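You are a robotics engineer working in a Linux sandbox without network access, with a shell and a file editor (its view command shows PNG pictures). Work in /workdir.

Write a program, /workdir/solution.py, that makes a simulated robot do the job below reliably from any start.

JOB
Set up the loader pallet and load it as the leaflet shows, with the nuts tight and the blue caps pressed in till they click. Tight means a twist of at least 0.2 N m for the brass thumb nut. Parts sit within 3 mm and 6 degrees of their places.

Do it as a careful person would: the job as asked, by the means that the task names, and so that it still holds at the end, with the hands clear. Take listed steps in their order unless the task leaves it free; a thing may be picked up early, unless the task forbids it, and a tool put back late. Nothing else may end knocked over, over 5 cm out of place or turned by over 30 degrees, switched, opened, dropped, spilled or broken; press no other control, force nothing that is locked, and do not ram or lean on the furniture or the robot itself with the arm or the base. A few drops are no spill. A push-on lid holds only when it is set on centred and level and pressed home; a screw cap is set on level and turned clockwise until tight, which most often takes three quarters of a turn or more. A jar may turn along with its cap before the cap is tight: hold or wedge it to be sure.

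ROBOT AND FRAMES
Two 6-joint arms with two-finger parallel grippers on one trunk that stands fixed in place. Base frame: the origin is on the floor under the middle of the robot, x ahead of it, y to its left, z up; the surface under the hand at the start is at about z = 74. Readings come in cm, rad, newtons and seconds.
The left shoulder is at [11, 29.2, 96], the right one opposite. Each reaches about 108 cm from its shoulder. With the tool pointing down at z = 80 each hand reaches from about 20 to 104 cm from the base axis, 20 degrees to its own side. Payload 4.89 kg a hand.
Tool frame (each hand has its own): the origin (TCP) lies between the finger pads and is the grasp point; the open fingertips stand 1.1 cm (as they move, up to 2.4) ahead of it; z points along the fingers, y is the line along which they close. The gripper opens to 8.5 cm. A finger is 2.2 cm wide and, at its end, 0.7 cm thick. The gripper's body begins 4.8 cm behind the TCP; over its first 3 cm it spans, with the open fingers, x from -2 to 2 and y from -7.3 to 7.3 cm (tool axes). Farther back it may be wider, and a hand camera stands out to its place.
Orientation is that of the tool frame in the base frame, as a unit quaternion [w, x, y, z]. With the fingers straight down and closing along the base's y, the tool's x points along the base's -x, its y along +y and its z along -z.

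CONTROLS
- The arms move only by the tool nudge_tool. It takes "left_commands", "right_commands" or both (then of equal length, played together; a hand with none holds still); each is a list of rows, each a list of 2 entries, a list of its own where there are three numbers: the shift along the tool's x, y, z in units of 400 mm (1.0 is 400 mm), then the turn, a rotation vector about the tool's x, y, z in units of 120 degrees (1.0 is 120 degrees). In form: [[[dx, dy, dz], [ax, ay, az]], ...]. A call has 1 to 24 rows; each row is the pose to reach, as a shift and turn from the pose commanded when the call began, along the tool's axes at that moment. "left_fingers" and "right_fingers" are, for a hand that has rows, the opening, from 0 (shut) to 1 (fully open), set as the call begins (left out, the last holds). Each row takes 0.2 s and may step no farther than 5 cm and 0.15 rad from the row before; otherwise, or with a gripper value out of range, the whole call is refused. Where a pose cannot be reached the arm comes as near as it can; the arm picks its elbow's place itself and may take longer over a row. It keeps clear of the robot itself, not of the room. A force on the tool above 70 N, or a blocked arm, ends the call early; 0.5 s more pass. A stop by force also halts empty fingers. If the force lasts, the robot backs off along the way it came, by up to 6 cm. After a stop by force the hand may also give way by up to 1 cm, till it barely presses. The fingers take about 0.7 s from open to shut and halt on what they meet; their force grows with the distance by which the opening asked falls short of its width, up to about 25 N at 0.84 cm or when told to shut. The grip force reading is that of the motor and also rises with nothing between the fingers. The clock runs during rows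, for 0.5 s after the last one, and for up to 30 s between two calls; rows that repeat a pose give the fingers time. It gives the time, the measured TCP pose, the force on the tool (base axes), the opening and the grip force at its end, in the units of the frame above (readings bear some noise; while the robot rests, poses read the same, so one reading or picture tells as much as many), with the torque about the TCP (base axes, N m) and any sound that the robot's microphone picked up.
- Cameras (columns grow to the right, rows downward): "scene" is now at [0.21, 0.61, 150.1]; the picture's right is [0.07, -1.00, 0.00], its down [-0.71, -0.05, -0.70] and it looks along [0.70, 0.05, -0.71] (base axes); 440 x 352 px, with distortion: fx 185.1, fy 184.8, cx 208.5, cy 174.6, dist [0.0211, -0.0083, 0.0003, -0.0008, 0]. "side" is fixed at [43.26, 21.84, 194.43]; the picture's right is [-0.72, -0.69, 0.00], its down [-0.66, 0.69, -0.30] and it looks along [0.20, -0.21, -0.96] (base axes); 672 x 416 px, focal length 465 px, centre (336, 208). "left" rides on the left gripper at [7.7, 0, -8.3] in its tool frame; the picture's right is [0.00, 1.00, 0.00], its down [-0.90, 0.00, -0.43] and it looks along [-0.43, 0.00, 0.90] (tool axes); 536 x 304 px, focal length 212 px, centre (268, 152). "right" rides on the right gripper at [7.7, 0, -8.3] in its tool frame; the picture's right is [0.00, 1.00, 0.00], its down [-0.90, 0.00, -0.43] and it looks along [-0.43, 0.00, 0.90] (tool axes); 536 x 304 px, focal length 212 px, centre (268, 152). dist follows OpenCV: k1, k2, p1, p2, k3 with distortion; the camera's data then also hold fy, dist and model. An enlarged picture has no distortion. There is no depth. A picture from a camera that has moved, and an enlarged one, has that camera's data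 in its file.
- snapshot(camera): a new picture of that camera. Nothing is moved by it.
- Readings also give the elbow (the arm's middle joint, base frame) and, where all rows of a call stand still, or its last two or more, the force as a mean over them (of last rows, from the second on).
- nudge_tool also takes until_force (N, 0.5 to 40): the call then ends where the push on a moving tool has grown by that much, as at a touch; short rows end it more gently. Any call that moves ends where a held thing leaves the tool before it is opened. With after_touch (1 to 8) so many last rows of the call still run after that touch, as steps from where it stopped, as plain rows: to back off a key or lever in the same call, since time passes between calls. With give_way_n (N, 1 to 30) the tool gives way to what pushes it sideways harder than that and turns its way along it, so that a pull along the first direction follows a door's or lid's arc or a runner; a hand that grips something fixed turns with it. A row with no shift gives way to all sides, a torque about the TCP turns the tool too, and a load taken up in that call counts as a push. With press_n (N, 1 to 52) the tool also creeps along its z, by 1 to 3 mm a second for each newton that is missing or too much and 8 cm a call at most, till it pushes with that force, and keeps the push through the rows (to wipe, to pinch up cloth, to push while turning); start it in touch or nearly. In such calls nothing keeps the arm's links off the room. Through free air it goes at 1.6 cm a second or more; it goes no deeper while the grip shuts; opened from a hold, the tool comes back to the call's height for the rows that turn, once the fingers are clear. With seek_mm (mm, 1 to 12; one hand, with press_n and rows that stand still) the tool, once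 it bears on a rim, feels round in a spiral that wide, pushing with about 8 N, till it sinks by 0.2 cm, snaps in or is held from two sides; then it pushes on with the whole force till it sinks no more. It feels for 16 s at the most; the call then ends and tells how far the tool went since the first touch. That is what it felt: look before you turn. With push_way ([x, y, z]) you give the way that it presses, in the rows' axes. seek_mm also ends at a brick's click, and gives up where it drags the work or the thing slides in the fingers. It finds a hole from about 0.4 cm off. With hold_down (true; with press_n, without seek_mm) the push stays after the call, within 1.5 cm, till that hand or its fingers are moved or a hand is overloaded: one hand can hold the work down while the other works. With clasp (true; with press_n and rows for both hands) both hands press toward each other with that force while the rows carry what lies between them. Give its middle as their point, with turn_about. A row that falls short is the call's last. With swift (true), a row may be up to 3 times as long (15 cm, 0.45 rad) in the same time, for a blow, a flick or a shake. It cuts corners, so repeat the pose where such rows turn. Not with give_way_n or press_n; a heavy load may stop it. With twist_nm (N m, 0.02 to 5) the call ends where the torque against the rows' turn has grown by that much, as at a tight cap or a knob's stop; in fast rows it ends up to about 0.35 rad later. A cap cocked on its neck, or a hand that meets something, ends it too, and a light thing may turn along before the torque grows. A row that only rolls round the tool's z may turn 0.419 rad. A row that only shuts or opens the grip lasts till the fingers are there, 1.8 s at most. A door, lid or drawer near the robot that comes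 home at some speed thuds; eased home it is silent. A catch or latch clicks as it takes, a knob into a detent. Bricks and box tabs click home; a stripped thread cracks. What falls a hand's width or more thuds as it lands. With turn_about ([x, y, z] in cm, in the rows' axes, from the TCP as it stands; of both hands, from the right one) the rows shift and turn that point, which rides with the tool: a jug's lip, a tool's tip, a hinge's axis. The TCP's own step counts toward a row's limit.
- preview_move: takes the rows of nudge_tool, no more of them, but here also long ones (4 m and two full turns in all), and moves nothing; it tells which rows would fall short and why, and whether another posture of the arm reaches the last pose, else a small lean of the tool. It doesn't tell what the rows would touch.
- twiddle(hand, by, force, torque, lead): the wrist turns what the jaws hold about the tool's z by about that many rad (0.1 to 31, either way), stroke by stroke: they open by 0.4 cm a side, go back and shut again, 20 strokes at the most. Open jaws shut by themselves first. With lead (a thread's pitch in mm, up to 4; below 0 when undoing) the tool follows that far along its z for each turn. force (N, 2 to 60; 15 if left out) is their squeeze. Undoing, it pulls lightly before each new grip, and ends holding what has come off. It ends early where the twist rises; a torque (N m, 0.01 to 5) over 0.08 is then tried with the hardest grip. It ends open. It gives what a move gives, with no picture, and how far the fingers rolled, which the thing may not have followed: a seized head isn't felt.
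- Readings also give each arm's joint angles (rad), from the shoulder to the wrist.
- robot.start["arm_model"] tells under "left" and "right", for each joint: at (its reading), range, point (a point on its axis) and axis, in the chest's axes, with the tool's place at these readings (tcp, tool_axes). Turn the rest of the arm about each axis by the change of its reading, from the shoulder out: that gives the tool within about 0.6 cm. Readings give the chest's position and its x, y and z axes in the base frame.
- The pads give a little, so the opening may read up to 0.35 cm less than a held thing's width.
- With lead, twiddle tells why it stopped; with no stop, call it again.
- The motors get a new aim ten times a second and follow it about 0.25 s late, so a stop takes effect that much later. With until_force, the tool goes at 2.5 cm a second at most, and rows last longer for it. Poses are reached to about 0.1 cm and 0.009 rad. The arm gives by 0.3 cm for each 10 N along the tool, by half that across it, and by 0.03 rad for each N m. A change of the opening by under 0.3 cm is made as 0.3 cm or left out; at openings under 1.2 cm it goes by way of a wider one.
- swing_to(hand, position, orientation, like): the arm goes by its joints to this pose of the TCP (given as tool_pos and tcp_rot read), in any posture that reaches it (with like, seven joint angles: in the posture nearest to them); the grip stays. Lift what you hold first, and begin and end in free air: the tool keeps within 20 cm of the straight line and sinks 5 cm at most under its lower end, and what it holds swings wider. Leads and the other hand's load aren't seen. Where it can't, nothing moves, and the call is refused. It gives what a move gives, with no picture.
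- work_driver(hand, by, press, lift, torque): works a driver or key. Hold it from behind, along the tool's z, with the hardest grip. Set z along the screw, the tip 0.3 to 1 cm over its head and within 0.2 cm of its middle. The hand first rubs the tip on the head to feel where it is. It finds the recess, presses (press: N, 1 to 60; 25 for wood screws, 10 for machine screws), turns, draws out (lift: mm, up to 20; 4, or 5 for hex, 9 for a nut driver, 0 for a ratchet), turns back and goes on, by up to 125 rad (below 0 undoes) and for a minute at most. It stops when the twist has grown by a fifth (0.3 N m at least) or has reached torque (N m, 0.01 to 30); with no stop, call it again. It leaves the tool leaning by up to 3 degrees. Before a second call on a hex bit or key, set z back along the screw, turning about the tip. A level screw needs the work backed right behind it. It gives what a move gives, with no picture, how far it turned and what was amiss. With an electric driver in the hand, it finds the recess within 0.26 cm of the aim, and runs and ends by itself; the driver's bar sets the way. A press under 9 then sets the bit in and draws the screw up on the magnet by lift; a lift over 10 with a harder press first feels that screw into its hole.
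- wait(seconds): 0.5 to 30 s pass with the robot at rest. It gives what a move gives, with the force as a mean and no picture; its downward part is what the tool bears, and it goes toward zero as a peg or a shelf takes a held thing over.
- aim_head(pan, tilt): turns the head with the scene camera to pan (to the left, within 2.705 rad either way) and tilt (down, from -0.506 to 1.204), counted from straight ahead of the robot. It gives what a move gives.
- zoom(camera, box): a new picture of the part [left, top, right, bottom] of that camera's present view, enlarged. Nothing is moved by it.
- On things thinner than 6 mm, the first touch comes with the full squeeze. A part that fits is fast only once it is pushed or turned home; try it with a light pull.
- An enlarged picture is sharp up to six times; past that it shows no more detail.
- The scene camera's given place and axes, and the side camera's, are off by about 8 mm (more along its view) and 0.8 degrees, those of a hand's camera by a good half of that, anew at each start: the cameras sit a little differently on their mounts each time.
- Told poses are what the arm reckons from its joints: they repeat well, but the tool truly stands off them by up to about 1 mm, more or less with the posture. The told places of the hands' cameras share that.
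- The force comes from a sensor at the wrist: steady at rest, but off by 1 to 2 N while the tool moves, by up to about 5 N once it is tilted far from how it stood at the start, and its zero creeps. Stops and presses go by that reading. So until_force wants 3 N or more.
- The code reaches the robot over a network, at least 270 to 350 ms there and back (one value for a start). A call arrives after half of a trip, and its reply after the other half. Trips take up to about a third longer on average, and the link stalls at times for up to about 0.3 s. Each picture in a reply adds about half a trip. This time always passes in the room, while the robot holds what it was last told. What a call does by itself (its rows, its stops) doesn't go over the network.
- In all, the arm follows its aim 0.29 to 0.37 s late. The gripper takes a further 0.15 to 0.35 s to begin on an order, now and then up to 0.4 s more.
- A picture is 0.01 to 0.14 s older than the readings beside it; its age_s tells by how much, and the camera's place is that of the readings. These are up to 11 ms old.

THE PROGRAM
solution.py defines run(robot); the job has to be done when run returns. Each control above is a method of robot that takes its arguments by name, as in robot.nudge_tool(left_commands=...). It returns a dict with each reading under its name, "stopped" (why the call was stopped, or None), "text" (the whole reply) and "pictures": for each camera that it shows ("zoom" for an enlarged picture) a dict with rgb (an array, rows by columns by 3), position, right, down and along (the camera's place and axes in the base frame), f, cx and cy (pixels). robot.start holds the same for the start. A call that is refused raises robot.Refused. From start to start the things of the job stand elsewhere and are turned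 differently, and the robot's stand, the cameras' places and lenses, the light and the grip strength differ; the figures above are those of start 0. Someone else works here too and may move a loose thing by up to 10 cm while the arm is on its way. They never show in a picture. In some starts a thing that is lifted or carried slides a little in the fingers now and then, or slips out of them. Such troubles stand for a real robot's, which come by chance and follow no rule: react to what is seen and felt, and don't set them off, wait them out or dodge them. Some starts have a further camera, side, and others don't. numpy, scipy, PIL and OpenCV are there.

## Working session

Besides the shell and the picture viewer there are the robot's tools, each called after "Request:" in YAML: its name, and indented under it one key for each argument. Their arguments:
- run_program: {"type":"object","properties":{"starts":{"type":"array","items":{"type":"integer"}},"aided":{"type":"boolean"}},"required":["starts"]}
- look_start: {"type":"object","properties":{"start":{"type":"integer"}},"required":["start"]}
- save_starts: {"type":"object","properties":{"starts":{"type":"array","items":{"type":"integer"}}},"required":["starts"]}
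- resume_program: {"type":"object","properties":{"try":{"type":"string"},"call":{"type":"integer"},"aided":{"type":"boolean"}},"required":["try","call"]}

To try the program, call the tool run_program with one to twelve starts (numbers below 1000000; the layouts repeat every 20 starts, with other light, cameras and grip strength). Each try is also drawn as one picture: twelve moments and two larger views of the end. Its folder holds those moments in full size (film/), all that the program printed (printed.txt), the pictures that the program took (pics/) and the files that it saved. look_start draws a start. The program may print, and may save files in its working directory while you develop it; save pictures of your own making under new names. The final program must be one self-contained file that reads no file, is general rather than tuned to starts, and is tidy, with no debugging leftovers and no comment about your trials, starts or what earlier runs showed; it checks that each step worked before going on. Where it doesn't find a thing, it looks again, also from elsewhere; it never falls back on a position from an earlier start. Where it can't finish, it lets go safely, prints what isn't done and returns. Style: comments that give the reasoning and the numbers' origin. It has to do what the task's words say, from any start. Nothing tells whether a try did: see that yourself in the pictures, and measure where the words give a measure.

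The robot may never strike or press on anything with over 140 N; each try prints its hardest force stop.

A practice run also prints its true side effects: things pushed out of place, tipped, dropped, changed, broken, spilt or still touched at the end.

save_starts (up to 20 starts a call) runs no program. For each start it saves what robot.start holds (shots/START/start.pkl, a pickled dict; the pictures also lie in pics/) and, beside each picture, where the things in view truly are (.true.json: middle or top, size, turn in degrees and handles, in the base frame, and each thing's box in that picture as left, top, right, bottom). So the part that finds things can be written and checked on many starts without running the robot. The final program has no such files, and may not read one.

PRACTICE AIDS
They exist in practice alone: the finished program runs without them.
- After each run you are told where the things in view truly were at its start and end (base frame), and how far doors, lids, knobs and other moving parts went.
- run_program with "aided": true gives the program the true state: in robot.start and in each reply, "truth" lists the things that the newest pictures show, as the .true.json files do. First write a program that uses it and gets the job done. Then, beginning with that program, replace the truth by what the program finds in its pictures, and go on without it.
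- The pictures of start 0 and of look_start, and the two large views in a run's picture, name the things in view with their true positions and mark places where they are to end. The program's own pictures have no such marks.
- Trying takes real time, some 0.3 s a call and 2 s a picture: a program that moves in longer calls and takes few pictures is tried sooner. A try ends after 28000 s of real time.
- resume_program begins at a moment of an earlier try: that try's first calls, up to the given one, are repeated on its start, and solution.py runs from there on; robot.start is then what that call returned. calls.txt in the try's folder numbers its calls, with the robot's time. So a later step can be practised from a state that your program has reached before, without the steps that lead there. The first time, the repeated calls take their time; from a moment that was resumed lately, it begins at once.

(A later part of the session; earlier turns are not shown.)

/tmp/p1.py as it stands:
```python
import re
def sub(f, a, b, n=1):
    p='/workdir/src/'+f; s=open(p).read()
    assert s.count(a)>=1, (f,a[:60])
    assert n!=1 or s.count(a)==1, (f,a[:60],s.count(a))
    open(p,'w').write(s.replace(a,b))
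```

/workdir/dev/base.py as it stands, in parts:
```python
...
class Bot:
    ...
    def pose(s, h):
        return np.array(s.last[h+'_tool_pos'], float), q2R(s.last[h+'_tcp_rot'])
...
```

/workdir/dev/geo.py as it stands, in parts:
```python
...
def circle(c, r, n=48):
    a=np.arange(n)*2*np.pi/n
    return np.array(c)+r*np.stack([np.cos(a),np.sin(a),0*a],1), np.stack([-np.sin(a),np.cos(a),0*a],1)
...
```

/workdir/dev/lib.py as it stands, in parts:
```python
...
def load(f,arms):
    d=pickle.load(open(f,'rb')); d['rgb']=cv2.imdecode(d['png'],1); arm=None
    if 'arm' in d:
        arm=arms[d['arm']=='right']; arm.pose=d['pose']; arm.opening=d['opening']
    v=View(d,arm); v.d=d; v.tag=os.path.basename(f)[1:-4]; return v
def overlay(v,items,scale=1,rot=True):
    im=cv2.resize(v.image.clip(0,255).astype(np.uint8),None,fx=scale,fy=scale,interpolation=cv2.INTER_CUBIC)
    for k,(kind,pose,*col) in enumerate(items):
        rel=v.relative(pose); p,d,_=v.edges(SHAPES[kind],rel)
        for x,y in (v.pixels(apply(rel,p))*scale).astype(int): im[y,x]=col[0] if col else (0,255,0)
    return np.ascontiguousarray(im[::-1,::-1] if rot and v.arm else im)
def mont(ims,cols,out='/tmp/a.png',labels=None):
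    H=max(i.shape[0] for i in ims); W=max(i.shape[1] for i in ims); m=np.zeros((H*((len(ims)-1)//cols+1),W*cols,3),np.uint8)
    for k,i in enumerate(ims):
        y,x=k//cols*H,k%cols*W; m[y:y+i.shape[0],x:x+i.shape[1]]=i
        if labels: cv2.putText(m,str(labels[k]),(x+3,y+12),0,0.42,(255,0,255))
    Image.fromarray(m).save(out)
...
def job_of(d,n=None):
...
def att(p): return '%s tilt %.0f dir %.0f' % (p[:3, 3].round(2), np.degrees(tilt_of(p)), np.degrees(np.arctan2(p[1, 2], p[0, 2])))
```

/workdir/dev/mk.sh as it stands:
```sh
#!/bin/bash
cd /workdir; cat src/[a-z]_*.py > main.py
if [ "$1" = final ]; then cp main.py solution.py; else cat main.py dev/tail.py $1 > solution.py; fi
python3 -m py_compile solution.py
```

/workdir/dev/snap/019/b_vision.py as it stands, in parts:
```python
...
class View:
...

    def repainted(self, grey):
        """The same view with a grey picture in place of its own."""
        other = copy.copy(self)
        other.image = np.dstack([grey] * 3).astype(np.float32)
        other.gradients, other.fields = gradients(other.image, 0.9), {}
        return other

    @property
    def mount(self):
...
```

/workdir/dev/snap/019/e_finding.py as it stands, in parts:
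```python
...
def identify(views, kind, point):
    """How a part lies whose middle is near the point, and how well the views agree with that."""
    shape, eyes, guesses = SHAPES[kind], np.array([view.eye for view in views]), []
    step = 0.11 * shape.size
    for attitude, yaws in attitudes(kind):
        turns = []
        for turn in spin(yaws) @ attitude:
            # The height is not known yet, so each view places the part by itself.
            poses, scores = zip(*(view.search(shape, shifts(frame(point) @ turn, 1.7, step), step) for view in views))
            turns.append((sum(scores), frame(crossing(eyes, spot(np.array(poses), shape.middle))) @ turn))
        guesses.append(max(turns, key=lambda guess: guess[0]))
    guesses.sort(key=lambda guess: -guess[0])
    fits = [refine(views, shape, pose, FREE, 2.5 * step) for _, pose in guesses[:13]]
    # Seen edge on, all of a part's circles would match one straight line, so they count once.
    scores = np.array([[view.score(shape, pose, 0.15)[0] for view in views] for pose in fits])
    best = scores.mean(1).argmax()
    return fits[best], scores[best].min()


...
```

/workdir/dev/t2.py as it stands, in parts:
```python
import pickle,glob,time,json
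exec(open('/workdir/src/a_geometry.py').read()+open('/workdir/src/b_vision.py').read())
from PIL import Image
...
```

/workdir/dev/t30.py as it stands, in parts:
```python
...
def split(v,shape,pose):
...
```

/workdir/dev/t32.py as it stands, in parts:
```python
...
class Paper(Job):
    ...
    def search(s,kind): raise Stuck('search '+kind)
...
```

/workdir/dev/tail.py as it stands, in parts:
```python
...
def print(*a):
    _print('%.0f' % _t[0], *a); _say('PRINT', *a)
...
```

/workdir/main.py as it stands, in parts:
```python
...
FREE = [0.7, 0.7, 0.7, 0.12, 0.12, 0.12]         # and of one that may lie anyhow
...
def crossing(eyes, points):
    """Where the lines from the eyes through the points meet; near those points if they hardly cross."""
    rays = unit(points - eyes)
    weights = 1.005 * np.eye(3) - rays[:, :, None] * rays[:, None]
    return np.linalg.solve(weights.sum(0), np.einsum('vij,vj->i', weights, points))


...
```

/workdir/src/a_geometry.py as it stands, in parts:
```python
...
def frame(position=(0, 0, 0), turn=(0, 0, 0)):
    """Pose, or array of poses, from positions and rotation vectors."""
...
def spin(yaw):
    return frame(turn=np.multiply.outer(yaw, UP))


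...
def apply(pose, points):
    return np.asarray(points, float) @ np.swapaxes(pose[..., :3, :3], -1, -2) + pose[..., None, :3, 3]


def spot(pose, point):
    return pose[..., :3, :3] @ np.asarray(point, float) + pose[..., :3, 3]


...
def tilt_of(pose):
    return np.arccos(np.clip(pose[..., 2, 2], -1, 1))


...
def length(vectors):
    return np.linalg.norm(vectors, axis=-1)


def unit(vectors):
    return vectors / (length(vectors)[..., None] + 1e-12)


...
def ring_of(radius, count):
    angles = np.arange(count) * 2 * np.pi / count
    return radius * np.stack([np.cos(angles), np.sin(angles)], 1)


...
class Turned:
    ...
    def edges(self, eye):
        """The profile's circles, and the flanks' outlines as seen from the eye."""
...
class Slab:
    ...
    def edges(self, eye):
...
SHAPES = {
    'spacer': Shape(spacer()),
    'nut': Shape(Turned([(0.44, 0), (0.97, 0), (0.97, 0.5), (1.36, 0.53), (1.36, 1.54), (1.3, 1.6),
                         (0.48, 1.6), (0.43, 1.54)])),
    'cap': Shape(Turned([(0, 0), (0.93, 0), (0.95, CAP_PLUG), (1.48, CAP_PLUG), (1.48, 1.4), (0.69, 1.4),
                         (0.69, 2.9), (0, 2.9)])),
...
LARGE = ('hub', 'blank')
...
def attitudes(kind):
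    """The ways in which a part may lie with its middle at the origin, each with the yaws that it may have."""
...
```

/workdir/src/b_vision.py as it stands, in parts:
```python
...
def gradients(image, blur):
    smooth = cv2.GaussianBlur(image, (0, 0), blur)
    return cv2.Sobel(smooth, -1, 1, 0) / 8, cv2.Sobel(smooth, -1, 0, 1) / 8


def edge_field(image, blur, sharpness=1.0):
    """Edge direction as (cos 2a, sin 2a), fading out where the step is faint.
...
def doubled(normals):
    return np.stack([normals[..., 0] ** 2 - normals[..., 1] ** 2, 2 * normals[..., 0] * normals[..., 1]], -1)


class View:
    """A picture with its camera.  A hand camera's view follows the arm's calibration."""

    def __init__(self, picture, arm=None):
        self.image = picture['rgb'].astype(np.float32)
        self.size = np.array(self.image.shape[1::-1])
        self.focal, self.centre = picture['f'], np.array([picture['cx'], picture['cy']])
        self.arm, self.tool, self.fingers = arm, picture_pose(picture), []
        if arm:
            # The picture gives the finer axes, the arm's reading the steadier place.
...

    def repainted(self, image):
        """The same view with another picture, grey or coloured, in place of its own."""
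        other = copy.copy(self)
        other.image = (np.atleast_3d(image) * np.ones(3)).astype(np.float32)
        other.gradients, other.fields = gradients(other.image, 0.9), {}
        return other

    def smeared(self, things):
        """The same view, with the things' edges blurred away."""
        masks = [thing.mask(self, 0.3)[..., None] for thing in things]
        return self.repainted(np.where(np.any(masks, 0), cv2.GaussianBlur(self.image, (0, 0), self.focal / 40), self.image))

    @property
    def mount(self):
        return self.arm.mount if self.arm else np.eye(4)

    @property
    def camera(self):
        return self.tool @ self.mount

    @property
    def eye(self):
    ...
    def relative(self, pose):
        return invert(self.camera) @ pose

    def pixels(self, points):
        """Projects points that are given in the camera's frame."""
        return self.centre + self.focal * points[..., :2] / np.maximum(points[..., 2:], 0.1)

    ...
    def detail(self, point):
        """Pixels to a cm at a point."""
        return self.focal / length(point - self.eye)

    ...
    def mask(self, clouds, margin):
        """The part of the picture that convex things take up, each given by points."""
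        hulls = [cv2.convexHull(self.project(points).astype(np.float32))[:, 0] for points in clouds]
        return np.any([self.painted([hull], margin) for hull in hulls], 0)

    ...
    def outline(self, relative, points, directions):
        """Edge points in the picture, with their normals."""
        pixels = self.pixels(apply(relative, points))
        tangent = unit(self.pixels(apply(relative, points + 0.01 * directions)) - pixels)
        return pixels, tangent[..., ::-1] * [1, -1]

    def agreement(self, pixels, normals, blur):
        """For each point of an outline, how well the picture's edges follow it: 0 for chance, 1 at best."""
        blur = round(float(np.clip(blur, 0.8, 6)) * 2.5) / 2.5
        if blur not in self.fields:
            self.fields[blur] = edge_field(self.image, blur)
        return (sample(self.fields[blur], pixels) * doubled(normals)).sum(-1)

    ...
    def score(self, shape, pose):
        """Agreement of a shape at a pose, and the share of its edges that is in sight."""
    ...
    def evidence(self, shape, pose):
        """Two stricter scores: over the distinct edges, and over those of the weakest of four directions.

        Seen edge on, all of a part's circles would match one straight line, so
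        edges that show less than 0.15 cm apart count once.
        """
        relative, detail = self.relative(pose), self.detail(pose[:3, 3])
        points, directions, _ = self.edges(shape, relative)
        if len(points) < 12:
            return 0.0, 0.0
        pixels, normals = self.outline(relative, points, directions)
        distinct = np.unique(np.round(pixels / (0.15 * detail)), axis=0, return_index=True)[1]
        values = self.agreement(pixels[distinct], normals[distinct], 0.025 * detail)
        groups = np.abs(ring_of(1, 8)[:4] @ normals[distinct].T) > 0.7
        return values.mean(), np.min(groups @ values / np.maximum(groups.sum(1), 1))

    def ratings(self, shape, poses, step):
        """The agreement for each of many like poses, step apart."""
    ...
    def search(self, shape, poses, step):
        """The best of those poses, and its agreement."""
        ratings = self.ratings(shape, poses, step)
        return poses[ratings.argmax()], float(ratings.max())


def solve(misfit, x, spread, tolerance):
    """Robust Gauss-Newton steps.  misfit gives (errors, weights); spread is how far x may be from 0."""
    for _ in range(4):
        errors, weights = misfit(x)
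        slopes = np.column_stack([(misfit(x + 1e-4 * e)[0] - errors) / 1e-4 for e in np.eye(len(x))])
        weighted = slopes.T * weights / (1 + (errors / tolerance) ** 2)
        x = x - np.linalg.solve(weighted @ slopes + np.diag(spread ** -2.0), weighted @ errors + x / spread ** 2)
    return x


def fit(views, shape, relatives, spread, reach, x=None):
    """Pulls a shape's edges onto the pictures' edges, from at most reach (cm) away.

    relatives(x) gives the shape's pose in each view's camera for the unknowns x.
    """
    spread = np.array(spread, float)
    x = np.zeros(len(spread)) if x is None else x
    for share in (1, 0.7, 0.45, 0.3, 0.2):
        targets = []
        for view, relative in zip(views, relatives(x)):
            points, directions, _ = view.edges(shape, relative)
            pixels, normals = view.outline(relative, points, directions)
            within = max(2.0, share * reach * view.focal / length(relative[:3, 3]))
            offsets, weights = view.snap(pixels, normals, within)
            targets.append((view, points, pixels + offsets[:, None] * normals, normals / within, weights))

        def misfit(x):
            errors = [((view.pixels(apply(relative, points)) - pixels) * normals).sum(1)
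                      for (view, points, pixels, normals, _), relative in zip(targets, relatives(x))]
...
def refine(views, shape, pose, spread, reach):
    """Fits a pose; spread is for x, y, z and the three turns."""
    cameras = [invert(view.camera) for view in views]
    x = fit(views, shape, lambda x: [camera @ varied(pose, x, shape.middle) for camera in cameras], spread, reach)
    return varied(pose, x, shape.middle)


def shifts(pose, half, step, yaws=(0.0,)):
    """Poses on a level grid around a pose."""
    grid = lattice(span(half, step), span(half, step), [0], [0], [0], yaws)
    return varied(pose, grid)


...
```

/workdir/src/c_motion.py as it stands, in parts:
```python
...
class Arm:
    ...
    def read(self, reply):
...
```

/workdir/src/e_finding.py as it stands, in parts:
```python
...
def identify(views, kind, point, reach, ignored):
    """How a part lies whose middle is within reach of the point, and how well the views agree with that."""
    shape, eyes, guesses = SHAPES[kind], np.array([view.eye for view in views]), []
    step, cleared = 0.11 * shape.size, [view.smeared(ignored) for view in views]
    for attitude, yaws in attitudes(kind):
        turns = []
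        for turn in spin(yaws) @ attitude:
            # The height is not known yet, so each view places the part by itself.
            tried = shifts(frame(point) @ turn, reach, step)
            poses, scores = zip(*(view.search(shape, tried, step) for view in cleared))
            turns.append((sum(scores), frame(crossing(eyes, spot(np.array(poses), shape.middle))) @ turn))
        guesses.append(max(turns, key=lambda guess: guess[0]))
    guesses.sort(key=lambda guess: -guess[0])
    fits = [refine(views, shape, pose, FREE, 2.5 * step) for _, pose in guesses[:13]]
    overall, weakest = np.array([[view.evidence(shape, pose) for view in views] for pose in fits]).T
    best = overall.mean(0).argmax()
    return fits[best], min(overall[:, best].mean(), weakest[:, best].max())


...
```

View /tmp/a.png

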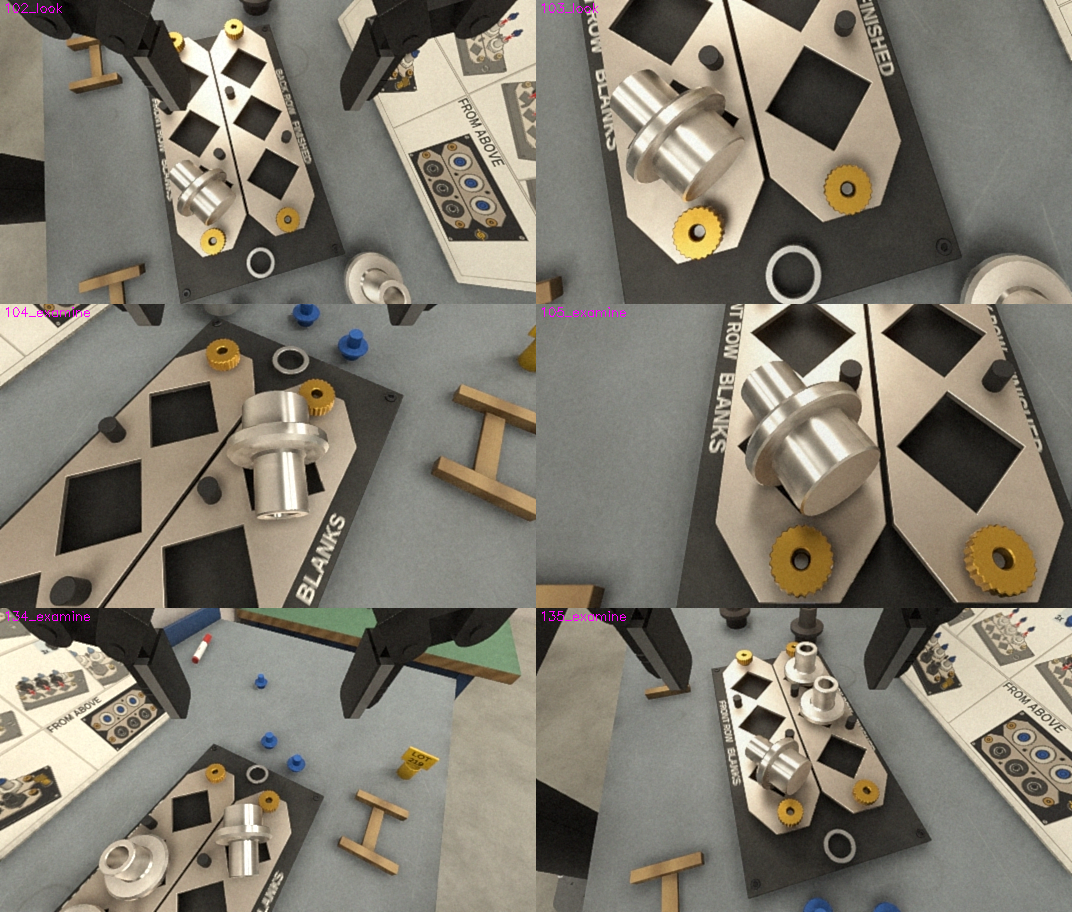

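```bash
cd /workdir/dev; cat > t33.py <<'EOF'
from lib import *
d='019_start9'; J=job_of(d,104); shape=SHAPES['hub']
for n in (104,134):
    vs=[load(f'/workdir/runs/{d}/v%03d_examine.pkl'%(n+j),J.arms) for j in (0,1)]
    best=[]
    for yaw in np.arange(0,6.28,0.26):
        p=frame((54.5,-16.8,79.2))@spin(yaw)@frame(turn=(0,1.6,0))@frame(-shape.middle)
        p=refine(vs,shape,p,FREE,1.0); best.append((np.mean([v.score(shape,p)[0] for v in vs]),p))
    s,p=max(best,key=lambda b:b[0]); print(att(p),spot(p,shape.middle),s,[v.evidence(shape,p) for v in vs])
    for step in (0.4,0.3,0.2): print(step,[v.ratings(shape,p[None],step) for v in vs])
    point=np.array([54.78,-17.09,77.84]); step=0.11*shape.size; G=[]
    for attitude,yaws in attitudes('hub'):
        for turn in spin(yaws)@attitude:
            tried=shifts(frame(point)@turn,2.5,step)
            poses,scores=zip(*(v.search(shape,tried,step) for v in vs))
            G.append((sum(scores)/2,np.degrees(np.arccos(np.clip(turn[:3,2]@p[:3,2],-1,1))),np.degrees(tilt_of(turn)),scores))
    G.sort(key=lambda g:-g[0])
    for k,g in enumerate(G):
        if k<6 or g[1]<14: print(k,np.round(g[:3],2),np.round(g[3],2))
    if n==104: mont([overlay(v,[('hub',p)],2) for v in vs],2)
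EOF
python3 t33.py
```

```text
[ 56.5  -19.71  79.46] tilt 96 dir 124 [ 54.5  -16.75  79.06] 0.5762803890620015 [(np.float64(0.586367065832257), np.float64(0.5629251276699585)), (np.float64(0.5896620574277657), np.float64(0.525913361886384))]
0.4 [array([0.4]), array([0.36])]
0.3 [array([0.43]), array([0.42])]
0.2 [array([0.51]), array([0.51])]
0 [  0.34  83.7  180.  ] [0.34 0.35]
1 [  0.34  77.38 165.  ] [0.3  0.39]
2 [ 0.34 56.19 90.  ] [0.42 0.26]
3 [ 0.32 96.51 75.  ] [0.34 0.31]
4 [  0.32 120.61 105.  ] [0.37 0.28]
5 [  0.32  75.52 165.  ] [0.28 0.36]
77 [ 0.26  7.48 90.  ] [0.25 0.26]
118 [ 0.24 12.61 90.  ] [0.25 0.23]
126 [  0.23   8.78 105.  ] [0.24 0.23]
[ 56.53 -19.71  79.47] tilt 96 dir 124 [ 54.52 -16.75  79.11] 0.4723513730901916 [(np.float64(0.46955963725632377), np.float64(0.45287895840218734)), (np.float64(0.5327184625181758), np.float64(0.44067310755438915))]
0.4 [array([0.35]), array([0.41])]
0.3 [array([0.4]), array([0.47])]
0.2 [array([0.43]), array([0.52])]
0 [ 0.39 56.04 90.  ] [0.36 0.42]
1 [  0.36  72.36 150.  ] [0.3  0.42]
2 [  0.35  98.98 135.  ] [0.42 0.27]
3 [  0.34  87.13 150.  ] [0.29 0.39]
4 [  0.34  77.97 165.  ] [0.34 0.34]
5 [ 0.32 95.71  0.  ] [0.35 0.3 ]
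99 [  0.24   9.34 105.  ] [0.26 0.22]
109 [ 0.24  7.06 90.  ] [0.25 0.23]
114 [ 0.24 12.24 90.  ] [0.24 0.24]
```

View /tmp/a.png

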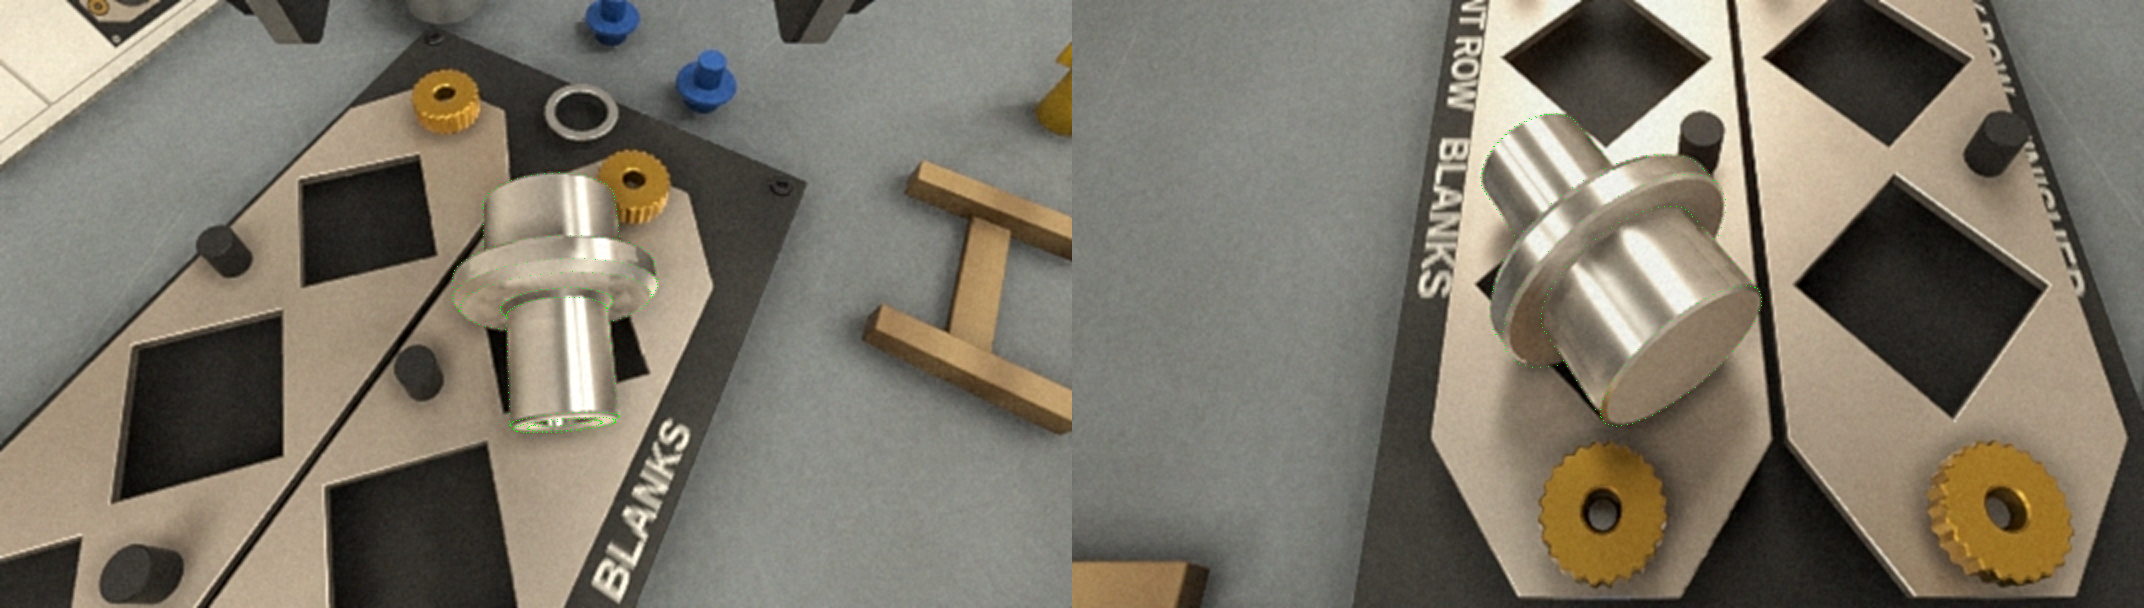

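```bash
cd /workdir/dev; grep IDENT ../runs/019_start9/moves.txt | awk '$6>45 || $7>45' | grep 'hub at \[ 5[3-5]\.[0-9]* -\(1[5-9]\|2[01]\)' | cut -c1-130; cat > t34.py <<'EOF'
from lib import *
d='019_start9'; shape=SHAPES['hub']
P=frame((56.5,-19.71,79.46))@spin(np.radians(124))@frame(turn=(0,np.radians(96),0))
def muted(v,things,w):
    o=copy.copy(v); o.fields={}
    m=np.ones(v.image.shape[:2],np.uint8)
    for t in things:
        rel=v.relative(t.pose); p=v.edges(t.shape,rel)[0]
        for x,y in v.pixels(apply(rel,p)).astype(int): cv2.circle(m,(int(x),int(y)),int(round(w*v.detail(t.middle))),0,-1)
    for b in np.arange(2,16)/2.5: o.fields[b]=edge_field(v.image,b)*m[...,None]
    return o
def atts(n):
    for tilt in np.arange(0,np.pi+.01,np.pi/n):
        c=max(1,int(round(2*n*np.sin(tilt))))
        yield from spin(np.arange(c)*2*np.pi/c)@frame(turn=(0,tilt,0))@frame(-shape.middle)
for n,point,reach in ((104,(54.78,-17.09,77.84),2.5),(134,(53.92,-21.04,80.18),6.5)):
    J=job_of(d,n); B=J.bench
    vs0=[load(f'/workdir/runs/{d}/v%03d_examine.pkl'%(n+j),J.arms) for j in (0,1)]
    for w,na,bl in ((0,12,1),(0.3,12,1),(0.45,12,1),(0.3,18,1),(0.3,18,0.6)):
        t0=time.time()
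        vs=[muted(v,[B.pallet]+[t for t in B.things if t.placed and t.kind!='spacer'],w) for v in vs0] if w else vs0
        step=0.11*shape.size*(1 if bl==1 else 0.75); G=[]
        for turn in atts(na):
            tried=shifts(frame(point)@turn,reach,step)
            poses,scores=zip(*(v.search(shape,tried,step) for v in vs))
            m=spot(np.array(poses),shape.middle); eyes=np.array([v.eye for v in vs]); c=crossing(eyes,m)
            miss=length(np.cross(unit(m-eyes),c-eyes)).max()
            G.append((sum(scores)/2,np.degrees(np.arccos(np.clip(turn[:3,2]@P[:3,2],-1,1))),length(c-spot(P,shape.middle)),miss,c[2]))
        G.sort(key=lambda g:-g[0])
        ok=[(k,np.round(g,2)) for k,g in enumerate(G) if g[1]<20 and g[2]<1.5]
        print(n,w,na,bl,'%.0fs'%(time.time()-t0),'top',np.round(G[0],2),'true',ok[:2],flush=True)
EOF
python3 t34.py
```

```text
   # IDENT 104_examine hub at [ 54.78 -17.09  77.84] -> [ 54.52 -17.27  76.53] tilt 146 dir -1 score 0.16 cpu 4
   # IDENT 134_examine hub at [ 53.92 -21.04  80.18] -> [ 53.9  -20.3   80.93] tilt 165 dir -101 score 0.26 cpu 10
   # IDENT 186_examine hub at [ 55.96 -18.4   77.84] -> [ 52.4  -22.8   78.74] tilt 104 dir 35 score 0.16 cpu 5
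   # IDENT 206_examine hub at [ 53.92 -21.04  80.18] -> [ 53.66 -20.82  75.82] tilt 2 dir 11 score 0.27 cpu 11
   # IDENT 212_examine hub at [ 54.79 -17.37  77.84] -> [ 53.31 -16.07  75.25] tilt 61 dir -51 score 0.20 cpu 5
   # IDENT 286_examine hub at [ 55.35 -18.34  77.84] -> [ 54.25 -21.73  75.91] tilt 31 dir 66 score 0.19 cpu 4
   # IDENT 308_examine hub at [ 53.92 -21.04  80.18] -> [ 54.04 -20.44  80.88] tilt 166 dir -116 score 0.23 cpu 10
   # IDENT 314_examine hub at [ 54.56 -17.03  77.84] -> [ 53.36 -16.07  75.45] tilt 58 dir -51 score 0.20 cpu 4
   # IDENT 374_examine hub at [ 55.07 -17.07  77.84] -> [ 53.54 -15.95  75.42] tilt 59 dir -50 score 0.13 cpu 4
104 0 12 1 3s top [ 0.34 84.    5.87  1.18 73.32] true [(77, array([ 0.26,  7.21,  1.41,  1.06, 77.92])), (118, array([ 0.24, 12.51,  0.98,  0.55, 78.31]))]
104 0.3 12 1 4s top [ 0.3  84.    8.12  0.33 71.03] true [(15, array([ 0.23,  7.21,  1.12,  1.24, 78.17])), (96, array([ 0.18,  9.08,  0.33,  0.43, 79.09]))]
104 0.45 12 1 4s top [ 0.26 84.    8.12  0.33 71.03] true [(102, array([ 0.16,  9.08,  0.33,  0.43, 79.09])), (136, array([ 0.14, 16.79,  0.56,  0.43, 79.09]))]
104 0.3 18 1 8s top [ 0.3  84.    8.12  0.33 71.03] true [(27, array([ 0.23, 19.31,  1.03,  0.59, 79.71])), (31, array([ 0.23,  7.21,  1.12,  1.24, 78.17]))]
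104 0.3 18 0.6 9s top [ 0.26 84.    7.82  0.23 71.35] true [(37, array([ 0.22,  4.04,  1.27,  0.  , 77.84])), (46, array([ 0.22, 10.42,  0.43,  0.19, 78.68]))]
134 0 12 1 9s top [ 0.42 90.68  4.86  0.49 77.34] true [(122, array([ 0.27, 18.85,  1.34,  0.58, 77.86])), (147, array([ 0.25,  7.21,  0.44,  0.46, 79.44]))]
134 0.3 12 1 10s top [ 0.32 84.    7.38  1.39 72.49] true [(72, array([ 0.21, 12.51,  0.97,  0.13, 78.13])), (95, array([ 0.21,  7.21,  0.44,  0.46, 79.44]))]
134 0.45 12 1 10s top [ 0.32 84.    7.38  1.39 72.49] true [(98, array([ 0.18,  7.21,  1.19,  0.19, 80.1 ])), (154, array([ 0.16, 19.89,  1.09,  0.1 , 78.67]))]
134 0.3 18 1 19s top [ 0.32 84.    7.38  1.39 72.49] true [(75, array([ 0.24,  4.04,  0.76,  0.29, 78.8 ])), (97, array([ 0.23,  8.48,  0.29,  0.06, 79.2 ]))]
134 0.3 18 0.6 32s top [ 0.31 79.71 12.66  1.1  66.46] true [(23, array([ 0.26,  4.04,  0.63,  0.39, 78.87])), (88, array([ 0.23,  8.48,  0.25,  0.22, 79.15]))]
```

```bash
cd /workdir/dev; cat > t35.py <<'EOF'
from lib import *
d='019_start9'; shape=SHAPES['hub']
P=frame((56.5,-19.71,79.46))@spin(np.radians(124))@frame(turn=(0,np.radians(96),0))
def atts(n):
    for tilt in np.arange(0,np.pi+.01,np.pi/n):
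        c=max(1,int(round(2*n*np.sin(tilt))))
        yield from spin(np.arange(c)*2*np.pi/c)@frame(turn=(0,tilt,0))@frame(-shape.middle)
def spread(v,size):
    f=edge_field(v.image,1.0); k=cv2.getStructuringElement(cv2.MORPH_ELLIPSE,(size,size))
    return np.array([cv2.dilate(np.ascontiguousarray(f@dd).astype(np.float32),k) for dd in doubled(ring_of(1,24)[:12])])
def rate(v,R,poses,step,mode):
    rel=v.relative(poses); mid=rel[len(rel)//2]; det=v.detail(poses[len(rel)//2][:3,3])
    p,dd,_=v.edges(shape,mid); px,n=v.outline(mid,p,dd)
    i=np.unique(np.round(px/(0.3*det)),axis=0,return_index=True)[1]; p,dd,n=p[i],dd[i],n[i]
    if R is None: vals=v.agreement(*v.outline(rel,p,dd),0.45*step*det)
    else:
        q=np.clip(v.pixels(apply(rel,p)).astype(int),0,v.size-1); b=np.round(np.arctan2(n[:,1],n[:,0])/np.pi*12).astype(int)%12
        vals=R[b[None],q[...,1],q[...,0]]
    if mode==0: return vals.mean(1)
    g=np.abs(ring_of(1,8)[:4]@n.T)>0.7
    return (vals@g.T/np.maximum(g.sum(1),1)).min(1)
for n,point,reach in ((104,(54.78,-17.09,77.84),2.5),(186,(55.96,-18.4,77.84),2.5),(134,(53.92,-21.04,80.18),6.5)):
    J=job_of(d,n); B=J.bench
    vs=[load(f'/workdir/runs/{d}/v%03d_examine.pkl'%(n+j),J.arms) for j in (0,1)]
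    for sp,mode in eval(sys.argv[1]):
        t0=time.time()
        step=0.11*shape.size; G=[]
        Rs=[spread(v,int(sp*v.detail(np.array(point)))//2*2+1) if sp else None for v in vs]
        for turn in atts(12):
            tried=shifts(frame(point)@turn,reach,step)
            rs=[rate(v,R,tried,step,mode) for v,R in zip(vs,Rs)]
            poses=[tried[r.argmax()] for r in rs]; scores=[r.max() for r in rs]
            m=spot(np.array(poses),shape.middle); eyes=np.array([v.eye for v in vs]); c=crossing(eyes,m)
            miss=length(np.cross(unit(m-eyes),c-eyes)).max()
            G.append((sum(scores)/2,np.degrees(np.arccos(np.clip(turn[:3,2]@P[:3,2],-1,1))),length(c-spot(P,shape.middle)),miss,c[2]))
        G.sort(key=lambda g:-g[0])
        ok=[(k,np.round(g[:3],2)) for k,g in enumerate(G) if g[1]<20 and g[2]<1.5]
        print(n,sp,mode,'%.0fs'%(time.time()-t0),'top',np.round(G[0],2),'true',ok[:2],flush=True)
EOF
(python3 t35.py '[(0,0),(0,1),(0.5,0)]' > /tmp/o1 2>&1 &); python3 t35.py '[(0.5,1),(0.8,0),(0.8,1)]'; sleep 3; cat /tmp/o1
```

```text
104 0.5 1 3s top [ 0.8   9.08  0.46  0.08 78.81] true [(0, array([0.8 , 9.08, 0.46])), (1, array([0.79, 7.21, 0.27]))]
104 0.8 0 3s top [ 0.93  9.08  0.47  0.08 78.81] true [(0, array([0.93, 9.08, 0.47])), (1, array([0.92, 7.21, 0.27]))]
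104 0.8 1 3s top [ 0.92  9.08  0.47  0.08 78.81] true [(0, array([0.92, 9.08, 0.47])), (1, array([0.9 , 7.21, 0.27]))]
186 0.5 1 3s top [ 0.76  9.08  0.42  0.06 78.75] true [(0, array([0.76, 9.08, 0.42])), (1, array([0.75, 7.21, 0.33]))]
186 0.8 0 3s top [ 0.92  7.21  0.44  0.06 78.75] true [(0, array([0.92, 7.21, 0.44])), (1, array([0.91, 9.08, 0.42]))]
186 0.8 1 3s top [ 0.91  7.21  0.44  0.06 78.75] true [(0, array([0.91, 7.21, 0.44])), (1, array([0.89, 9.08, 0.42]))]
134 0.5 1 8s top [ 0.78  7.21  0.29  0.06 79.2 ] true [(0, array([0.78, 7.21, 0.29])), (1, array([0.76, 9.08, 0.18]))]
134 0.8 0 7s top [ 0.88  9.08  0.18  0.06 79.2 ] true [(0, array([0.88, 9.08, 0.18])), (1, array([0.88, 7.21, 0.62]))]
134 0.8 1 11s top [ 0.87  9.08  0.18  0.06 79.2 ] true [(0, array([0.87, 9.08, 0.18])), (1, array([0.86, 7.21, 0.29]))]
104 0 0 4s top [  0.35 113.92   4.48   0.78  74.71] true [(22, array([0.29, 9.08, 0.81])), (56, array([ 0.27, 12.51,  0.98]))]
104 0 1 4s top [  0.29 111.63   3.01   0.23  76.13] true [(8, array([ 0.23, 12.51,  0.98])), (17, array([0.22, 9.08, 1.25]))]
104 0.5 0 3s top [ 0.82  9.08  0.81  0.13 78.4 ] true [(0, array([0.82, 9.08, 0.81])), (1, array([0.81, 7.21, 0.21]))]
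186 0 0 4s top [ 0.36 98.96  3.94  0.59 77.73] true [(2, array([0.32, 9.08, 0.67])), (124, array([0.22, 7.21, 0.83]))]
186 0 1 4s top [ 0.26 98.96  3.91  0.39 77.74] true [(27, array([ 0.21, 12.51,  0.77])), (68, array([0.18, 7.21, 0.93]))]
186 0.5 0 4s top [ 0.8   9.08  0.42  0.06 78.75] true [(0, array([0.8 , 9.08, 0.42])), (1, array([0.78, 7.21, 0.33]))]
134 0 0 14s top [ 0.42 90.68  4.86  0.49 77.34] true [(126, array([0.26, 7.21, 0.39]))]
```

```bash
cd /workdir; cat > /tmp/p.py <<'EOF'
exec(open('/tmp/p1.py').read())
s=open('/workdir/src/b_vision.py').read()
a=s.index('    def repainted('); b=s.index('    @property\n    def mount')
s=s[:a]+'''    def repainted(self, grey):
        """The same view with a grey picture in place of its own."""
        other = copy.copy(self)
        other.image = np.dstack([grey] * 3).astype(np.float32)
        other.gradients, other.fields = gradients(other.image, 0.9), {}
        return other

'''+s[b:]
s=s.replace('''        return poses[ratings.argmax()], float(ratings.max())

''','''        return poses[ratings.argmax()], float(ratings.max())


class Traces:
    """For each pixel and each of 12 directions, the best agreement within a distance (cm), save on ignored things.

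    Unlike a blur, this keeps a faint edge that runs beside a strong one, as on metal that lies on metal.
    """

    def __init__(self, view, point, within, ignored):
        self.view, self.detail = view, view.detail(point)
        field = edge_field(view.image, max(1.0, 0.03 * self.detail))
        for thing in ignored:
            field[thing.mask(view, 0.2)] = 0
        disc = cv2.getStructuringElement(cv2.MORPH_ELLIPSE, (2 * int(within * self.detail) + 1,) * 2)
        self.best = np.dstack([cv2.dilate(field @ direction, disc) for direction in doubled(ring_of(1, 24)[:12])])

    def search(self, shape, poses, step):
        """The best of many like poses, step apart, and its agreement."""
        view, relative = self.view, self.view.relative(poses)
        points, directions, _ = view.edges(shape, relative[len(poses) // 2])
        if len(points) < 12:
            return poses[0], 0.0
        pixels, normals = view.outline(relative[len(poses) // 2], points, directions)
        chosen = distinct(pixels, 0.75 * step * self.detail)
        turns = np.round(np.arctan2(*normals[chosen].T[::-1]) * 12 / np.pi).astype(int) % 12
        pixels = np.clip(view.pixels(apply(relative, points[chosen])).astype(int), 0, view.size - 1)
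        ratings = self.best[pixels[..., 1], pixels[..., 0], turns].mean(1)
        return poses[ratings.argmax()], float(ratings.max())

''')
s=s.replace('''class View:
''','''def distinct(pixels, apart):
    """Indices of a thinned set of pixels.  Seen edge on, all of a part's circles would match one straight line."""
    return np.unique(np.round(pixels / apart), axis=0, return_index=True)[1]


class View:
''')
s=s.replace('''        """Two stricter scores: over the distinct edges, and over those of the weakest of four directions.

        Seen edge on, all of a part's circles would match one straight line, so
        edges that show less than 0.15 cm apart count once.
        """
''','''        """Two stricter scores: over the distinct edges, and over those of the weakest of four directions."""
''')
s=s.replace('''        distinct = np.unique(np.round(pixels / (0.15 * detail)), axis=0, return_index=True)[1]
        values = self.agreement(pixels[distinct], normals[distinct], 0.025 * detail)
        groups = np.abs(ring_of(1, 8)[:4] @ normals[distinct].T) > 0.7
''','''        chosen = distinct(pixels, 0.15 * detail)
        values = self.agreement(pixels[chosen], normals[chosen], 0.025 * detail)
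        groups = np.abs(ring_of(1, 8)[:4] @ normals[chosen].T) > 0.7
''')
open('/workdir/src/b_vision.py','w').write(s)
sub('e_finding.py','''    step, cleared = 0.11 * shape.size, [view.smeared(ignored) for view in views]
''','''    step = 0.11 * shape.size
    traces = [Traces(view, point, 0.8 * step, ignored) for view in views]
''')
sub('e_finding.py','''view.search(shape, tried, step) for view in cleared))''','''each.search(shape, tried, step) for each in traces))''')
EOF
python3 /tmp/p.py; dev/mk.sh; cd dev; cat > t36.py <<'EOF'
from lib import *
import re
part=int(sys.argv[1]); C=[]
for d in sys.argv[2:]:
    d=os.path.basename(d); seen=[]
    for l in open(f'/workdir/runs/{d}/moves.txt'):
        m=re.search(r'IDENT (\d+)_examine (\w+) at \[(.*?)\] -> \[(.*?)\] tilt (\d+) dir (\S+) score (\S+)',l)
        if m:
            p=np.array(m[3].split(),float)
            if float(m[7])>0.14 and not any(k==m[2] and length(p-q)<1.2 for k,q in seen): seen.append((m[2],p)); C.append((d,m))
for d,m in C[part::2]:
    n,kind,p=int(m[1]),m[2],np.array(m[3].split(),float); J=job_of(d,n)
    vs=[load(f'/workdir/runs/{d}/v%03d_examine.pkl'%(n+j),J.arms) for j in (0,1)]
    wide=abs(p[2]-80.2)<0.1
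    t=time.time(); pose,score=identify(vs,kind,p,6.5 if wide else max(1.7,0.7*SHAPES[kind].size),[t for t in J.bench.things if t.kind in LARGE] if wide else ())
    old=frame(np.array(m[4].split(),float))@spin(np.radians(float(m[6])))@frame(turn=(0,np.radians(float(m[5])),0))
    cosine=old[:3,2]@pose[:3,2]
    same=length(spot(old,SHAPES[kind].middle)-spot(pose,SHAPES[kind].middle))<0.4 and (abs(cosine) if kind=='spacer' else cosine)>0.98
    print('SAME' if same else 'DIFF',d,n,kind,'%.2f'%score,'was',m[7],att(pose),'was tilt',m[5],'%.0fs'%(time.time()-t),flush=True)
EOF
(python3 t36.py 0 ../runs/019_* ../runs/018_* ../runs/016_* > /tmp/o1 2>&1 &); timeout 570 python3 t36.py 1 ../runs/019_* ../runs/018_* ../runs/016_* > /tmp/o2 2>&1; cat /tmp/o1 /tmp/o2 | awk '$1=="SAME"{n++; if($5<0.5 && $7>0.4) print} $1=="DIFF" && ($5>0.3||$7>0.4){print} $1!="SAME"&&$1!="DIFF"{print} END{print n, NR}'
```

```text
DIFF 019_start9 104 hub 0.55 was 0.16 [ 56.5  -19.71  79.45] tilt 96 dir 124 was tilt 146 4s
DIFF 019_start9 132 hub 0.19 was 0.44 [ 68.18 -19.06  60.99] tilt 27 dir -174 was tilt 7 8s
DIFF 019_start9 186 hub 0.54 was 0.16 [ 56.5  -19.71  79.38] tilt 96 dir 124 was tilt 104 4s
DIFF 019_start9 200 hub 0.06 was 0.42 [ 55.55 -14.47  81.87] tilt 121 dir 1 was tilt 162 8s
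SAME 018_start21 79 nut 0.46 was 0.54 [76.95  3.62 77.2 ] tilt 1 dir 127 was tilt 3 4s
DIFF 016_start2 42 marker 0.81 was 0.24 [ 53.59 -49.07  79.63] tilt 179 dir -12 was tilt 1 15s
DIFF 019_start9 134 hub 0.46 was 0.26 [ 56.53 -19.71  79.47] tilt 96 dir 124 was tilt 165 8s
SAME 018_start12 63 spacer -0.15 was 0.43 [ 41.71 -24.97  75.67] tilt 79 dir 16 was tilt 79 2s
DIFF 018_start13 89 hub 0.35 was 0.24 [ 73.09 -12.27  83.23] tilt 173 dir -125 was tilt 153 4s
DIFF 016_start0 66 nut 0.61 was 0.54 [61.33 12.14 75.37] tilt 91 dir 157 was tilt 92 4s
DIFF 016_start2 48 marker 0.80 was 0.32 [ 53.59 -49.08  79.68] tilt 179 dir -40 was tilt 89 15s
DIFF 016_start6 52 marker 0.74 was 0.30 [ 69.65 -34.06  79.69] tilt 178 dir -62 was tilt 76 12s
96 126
```

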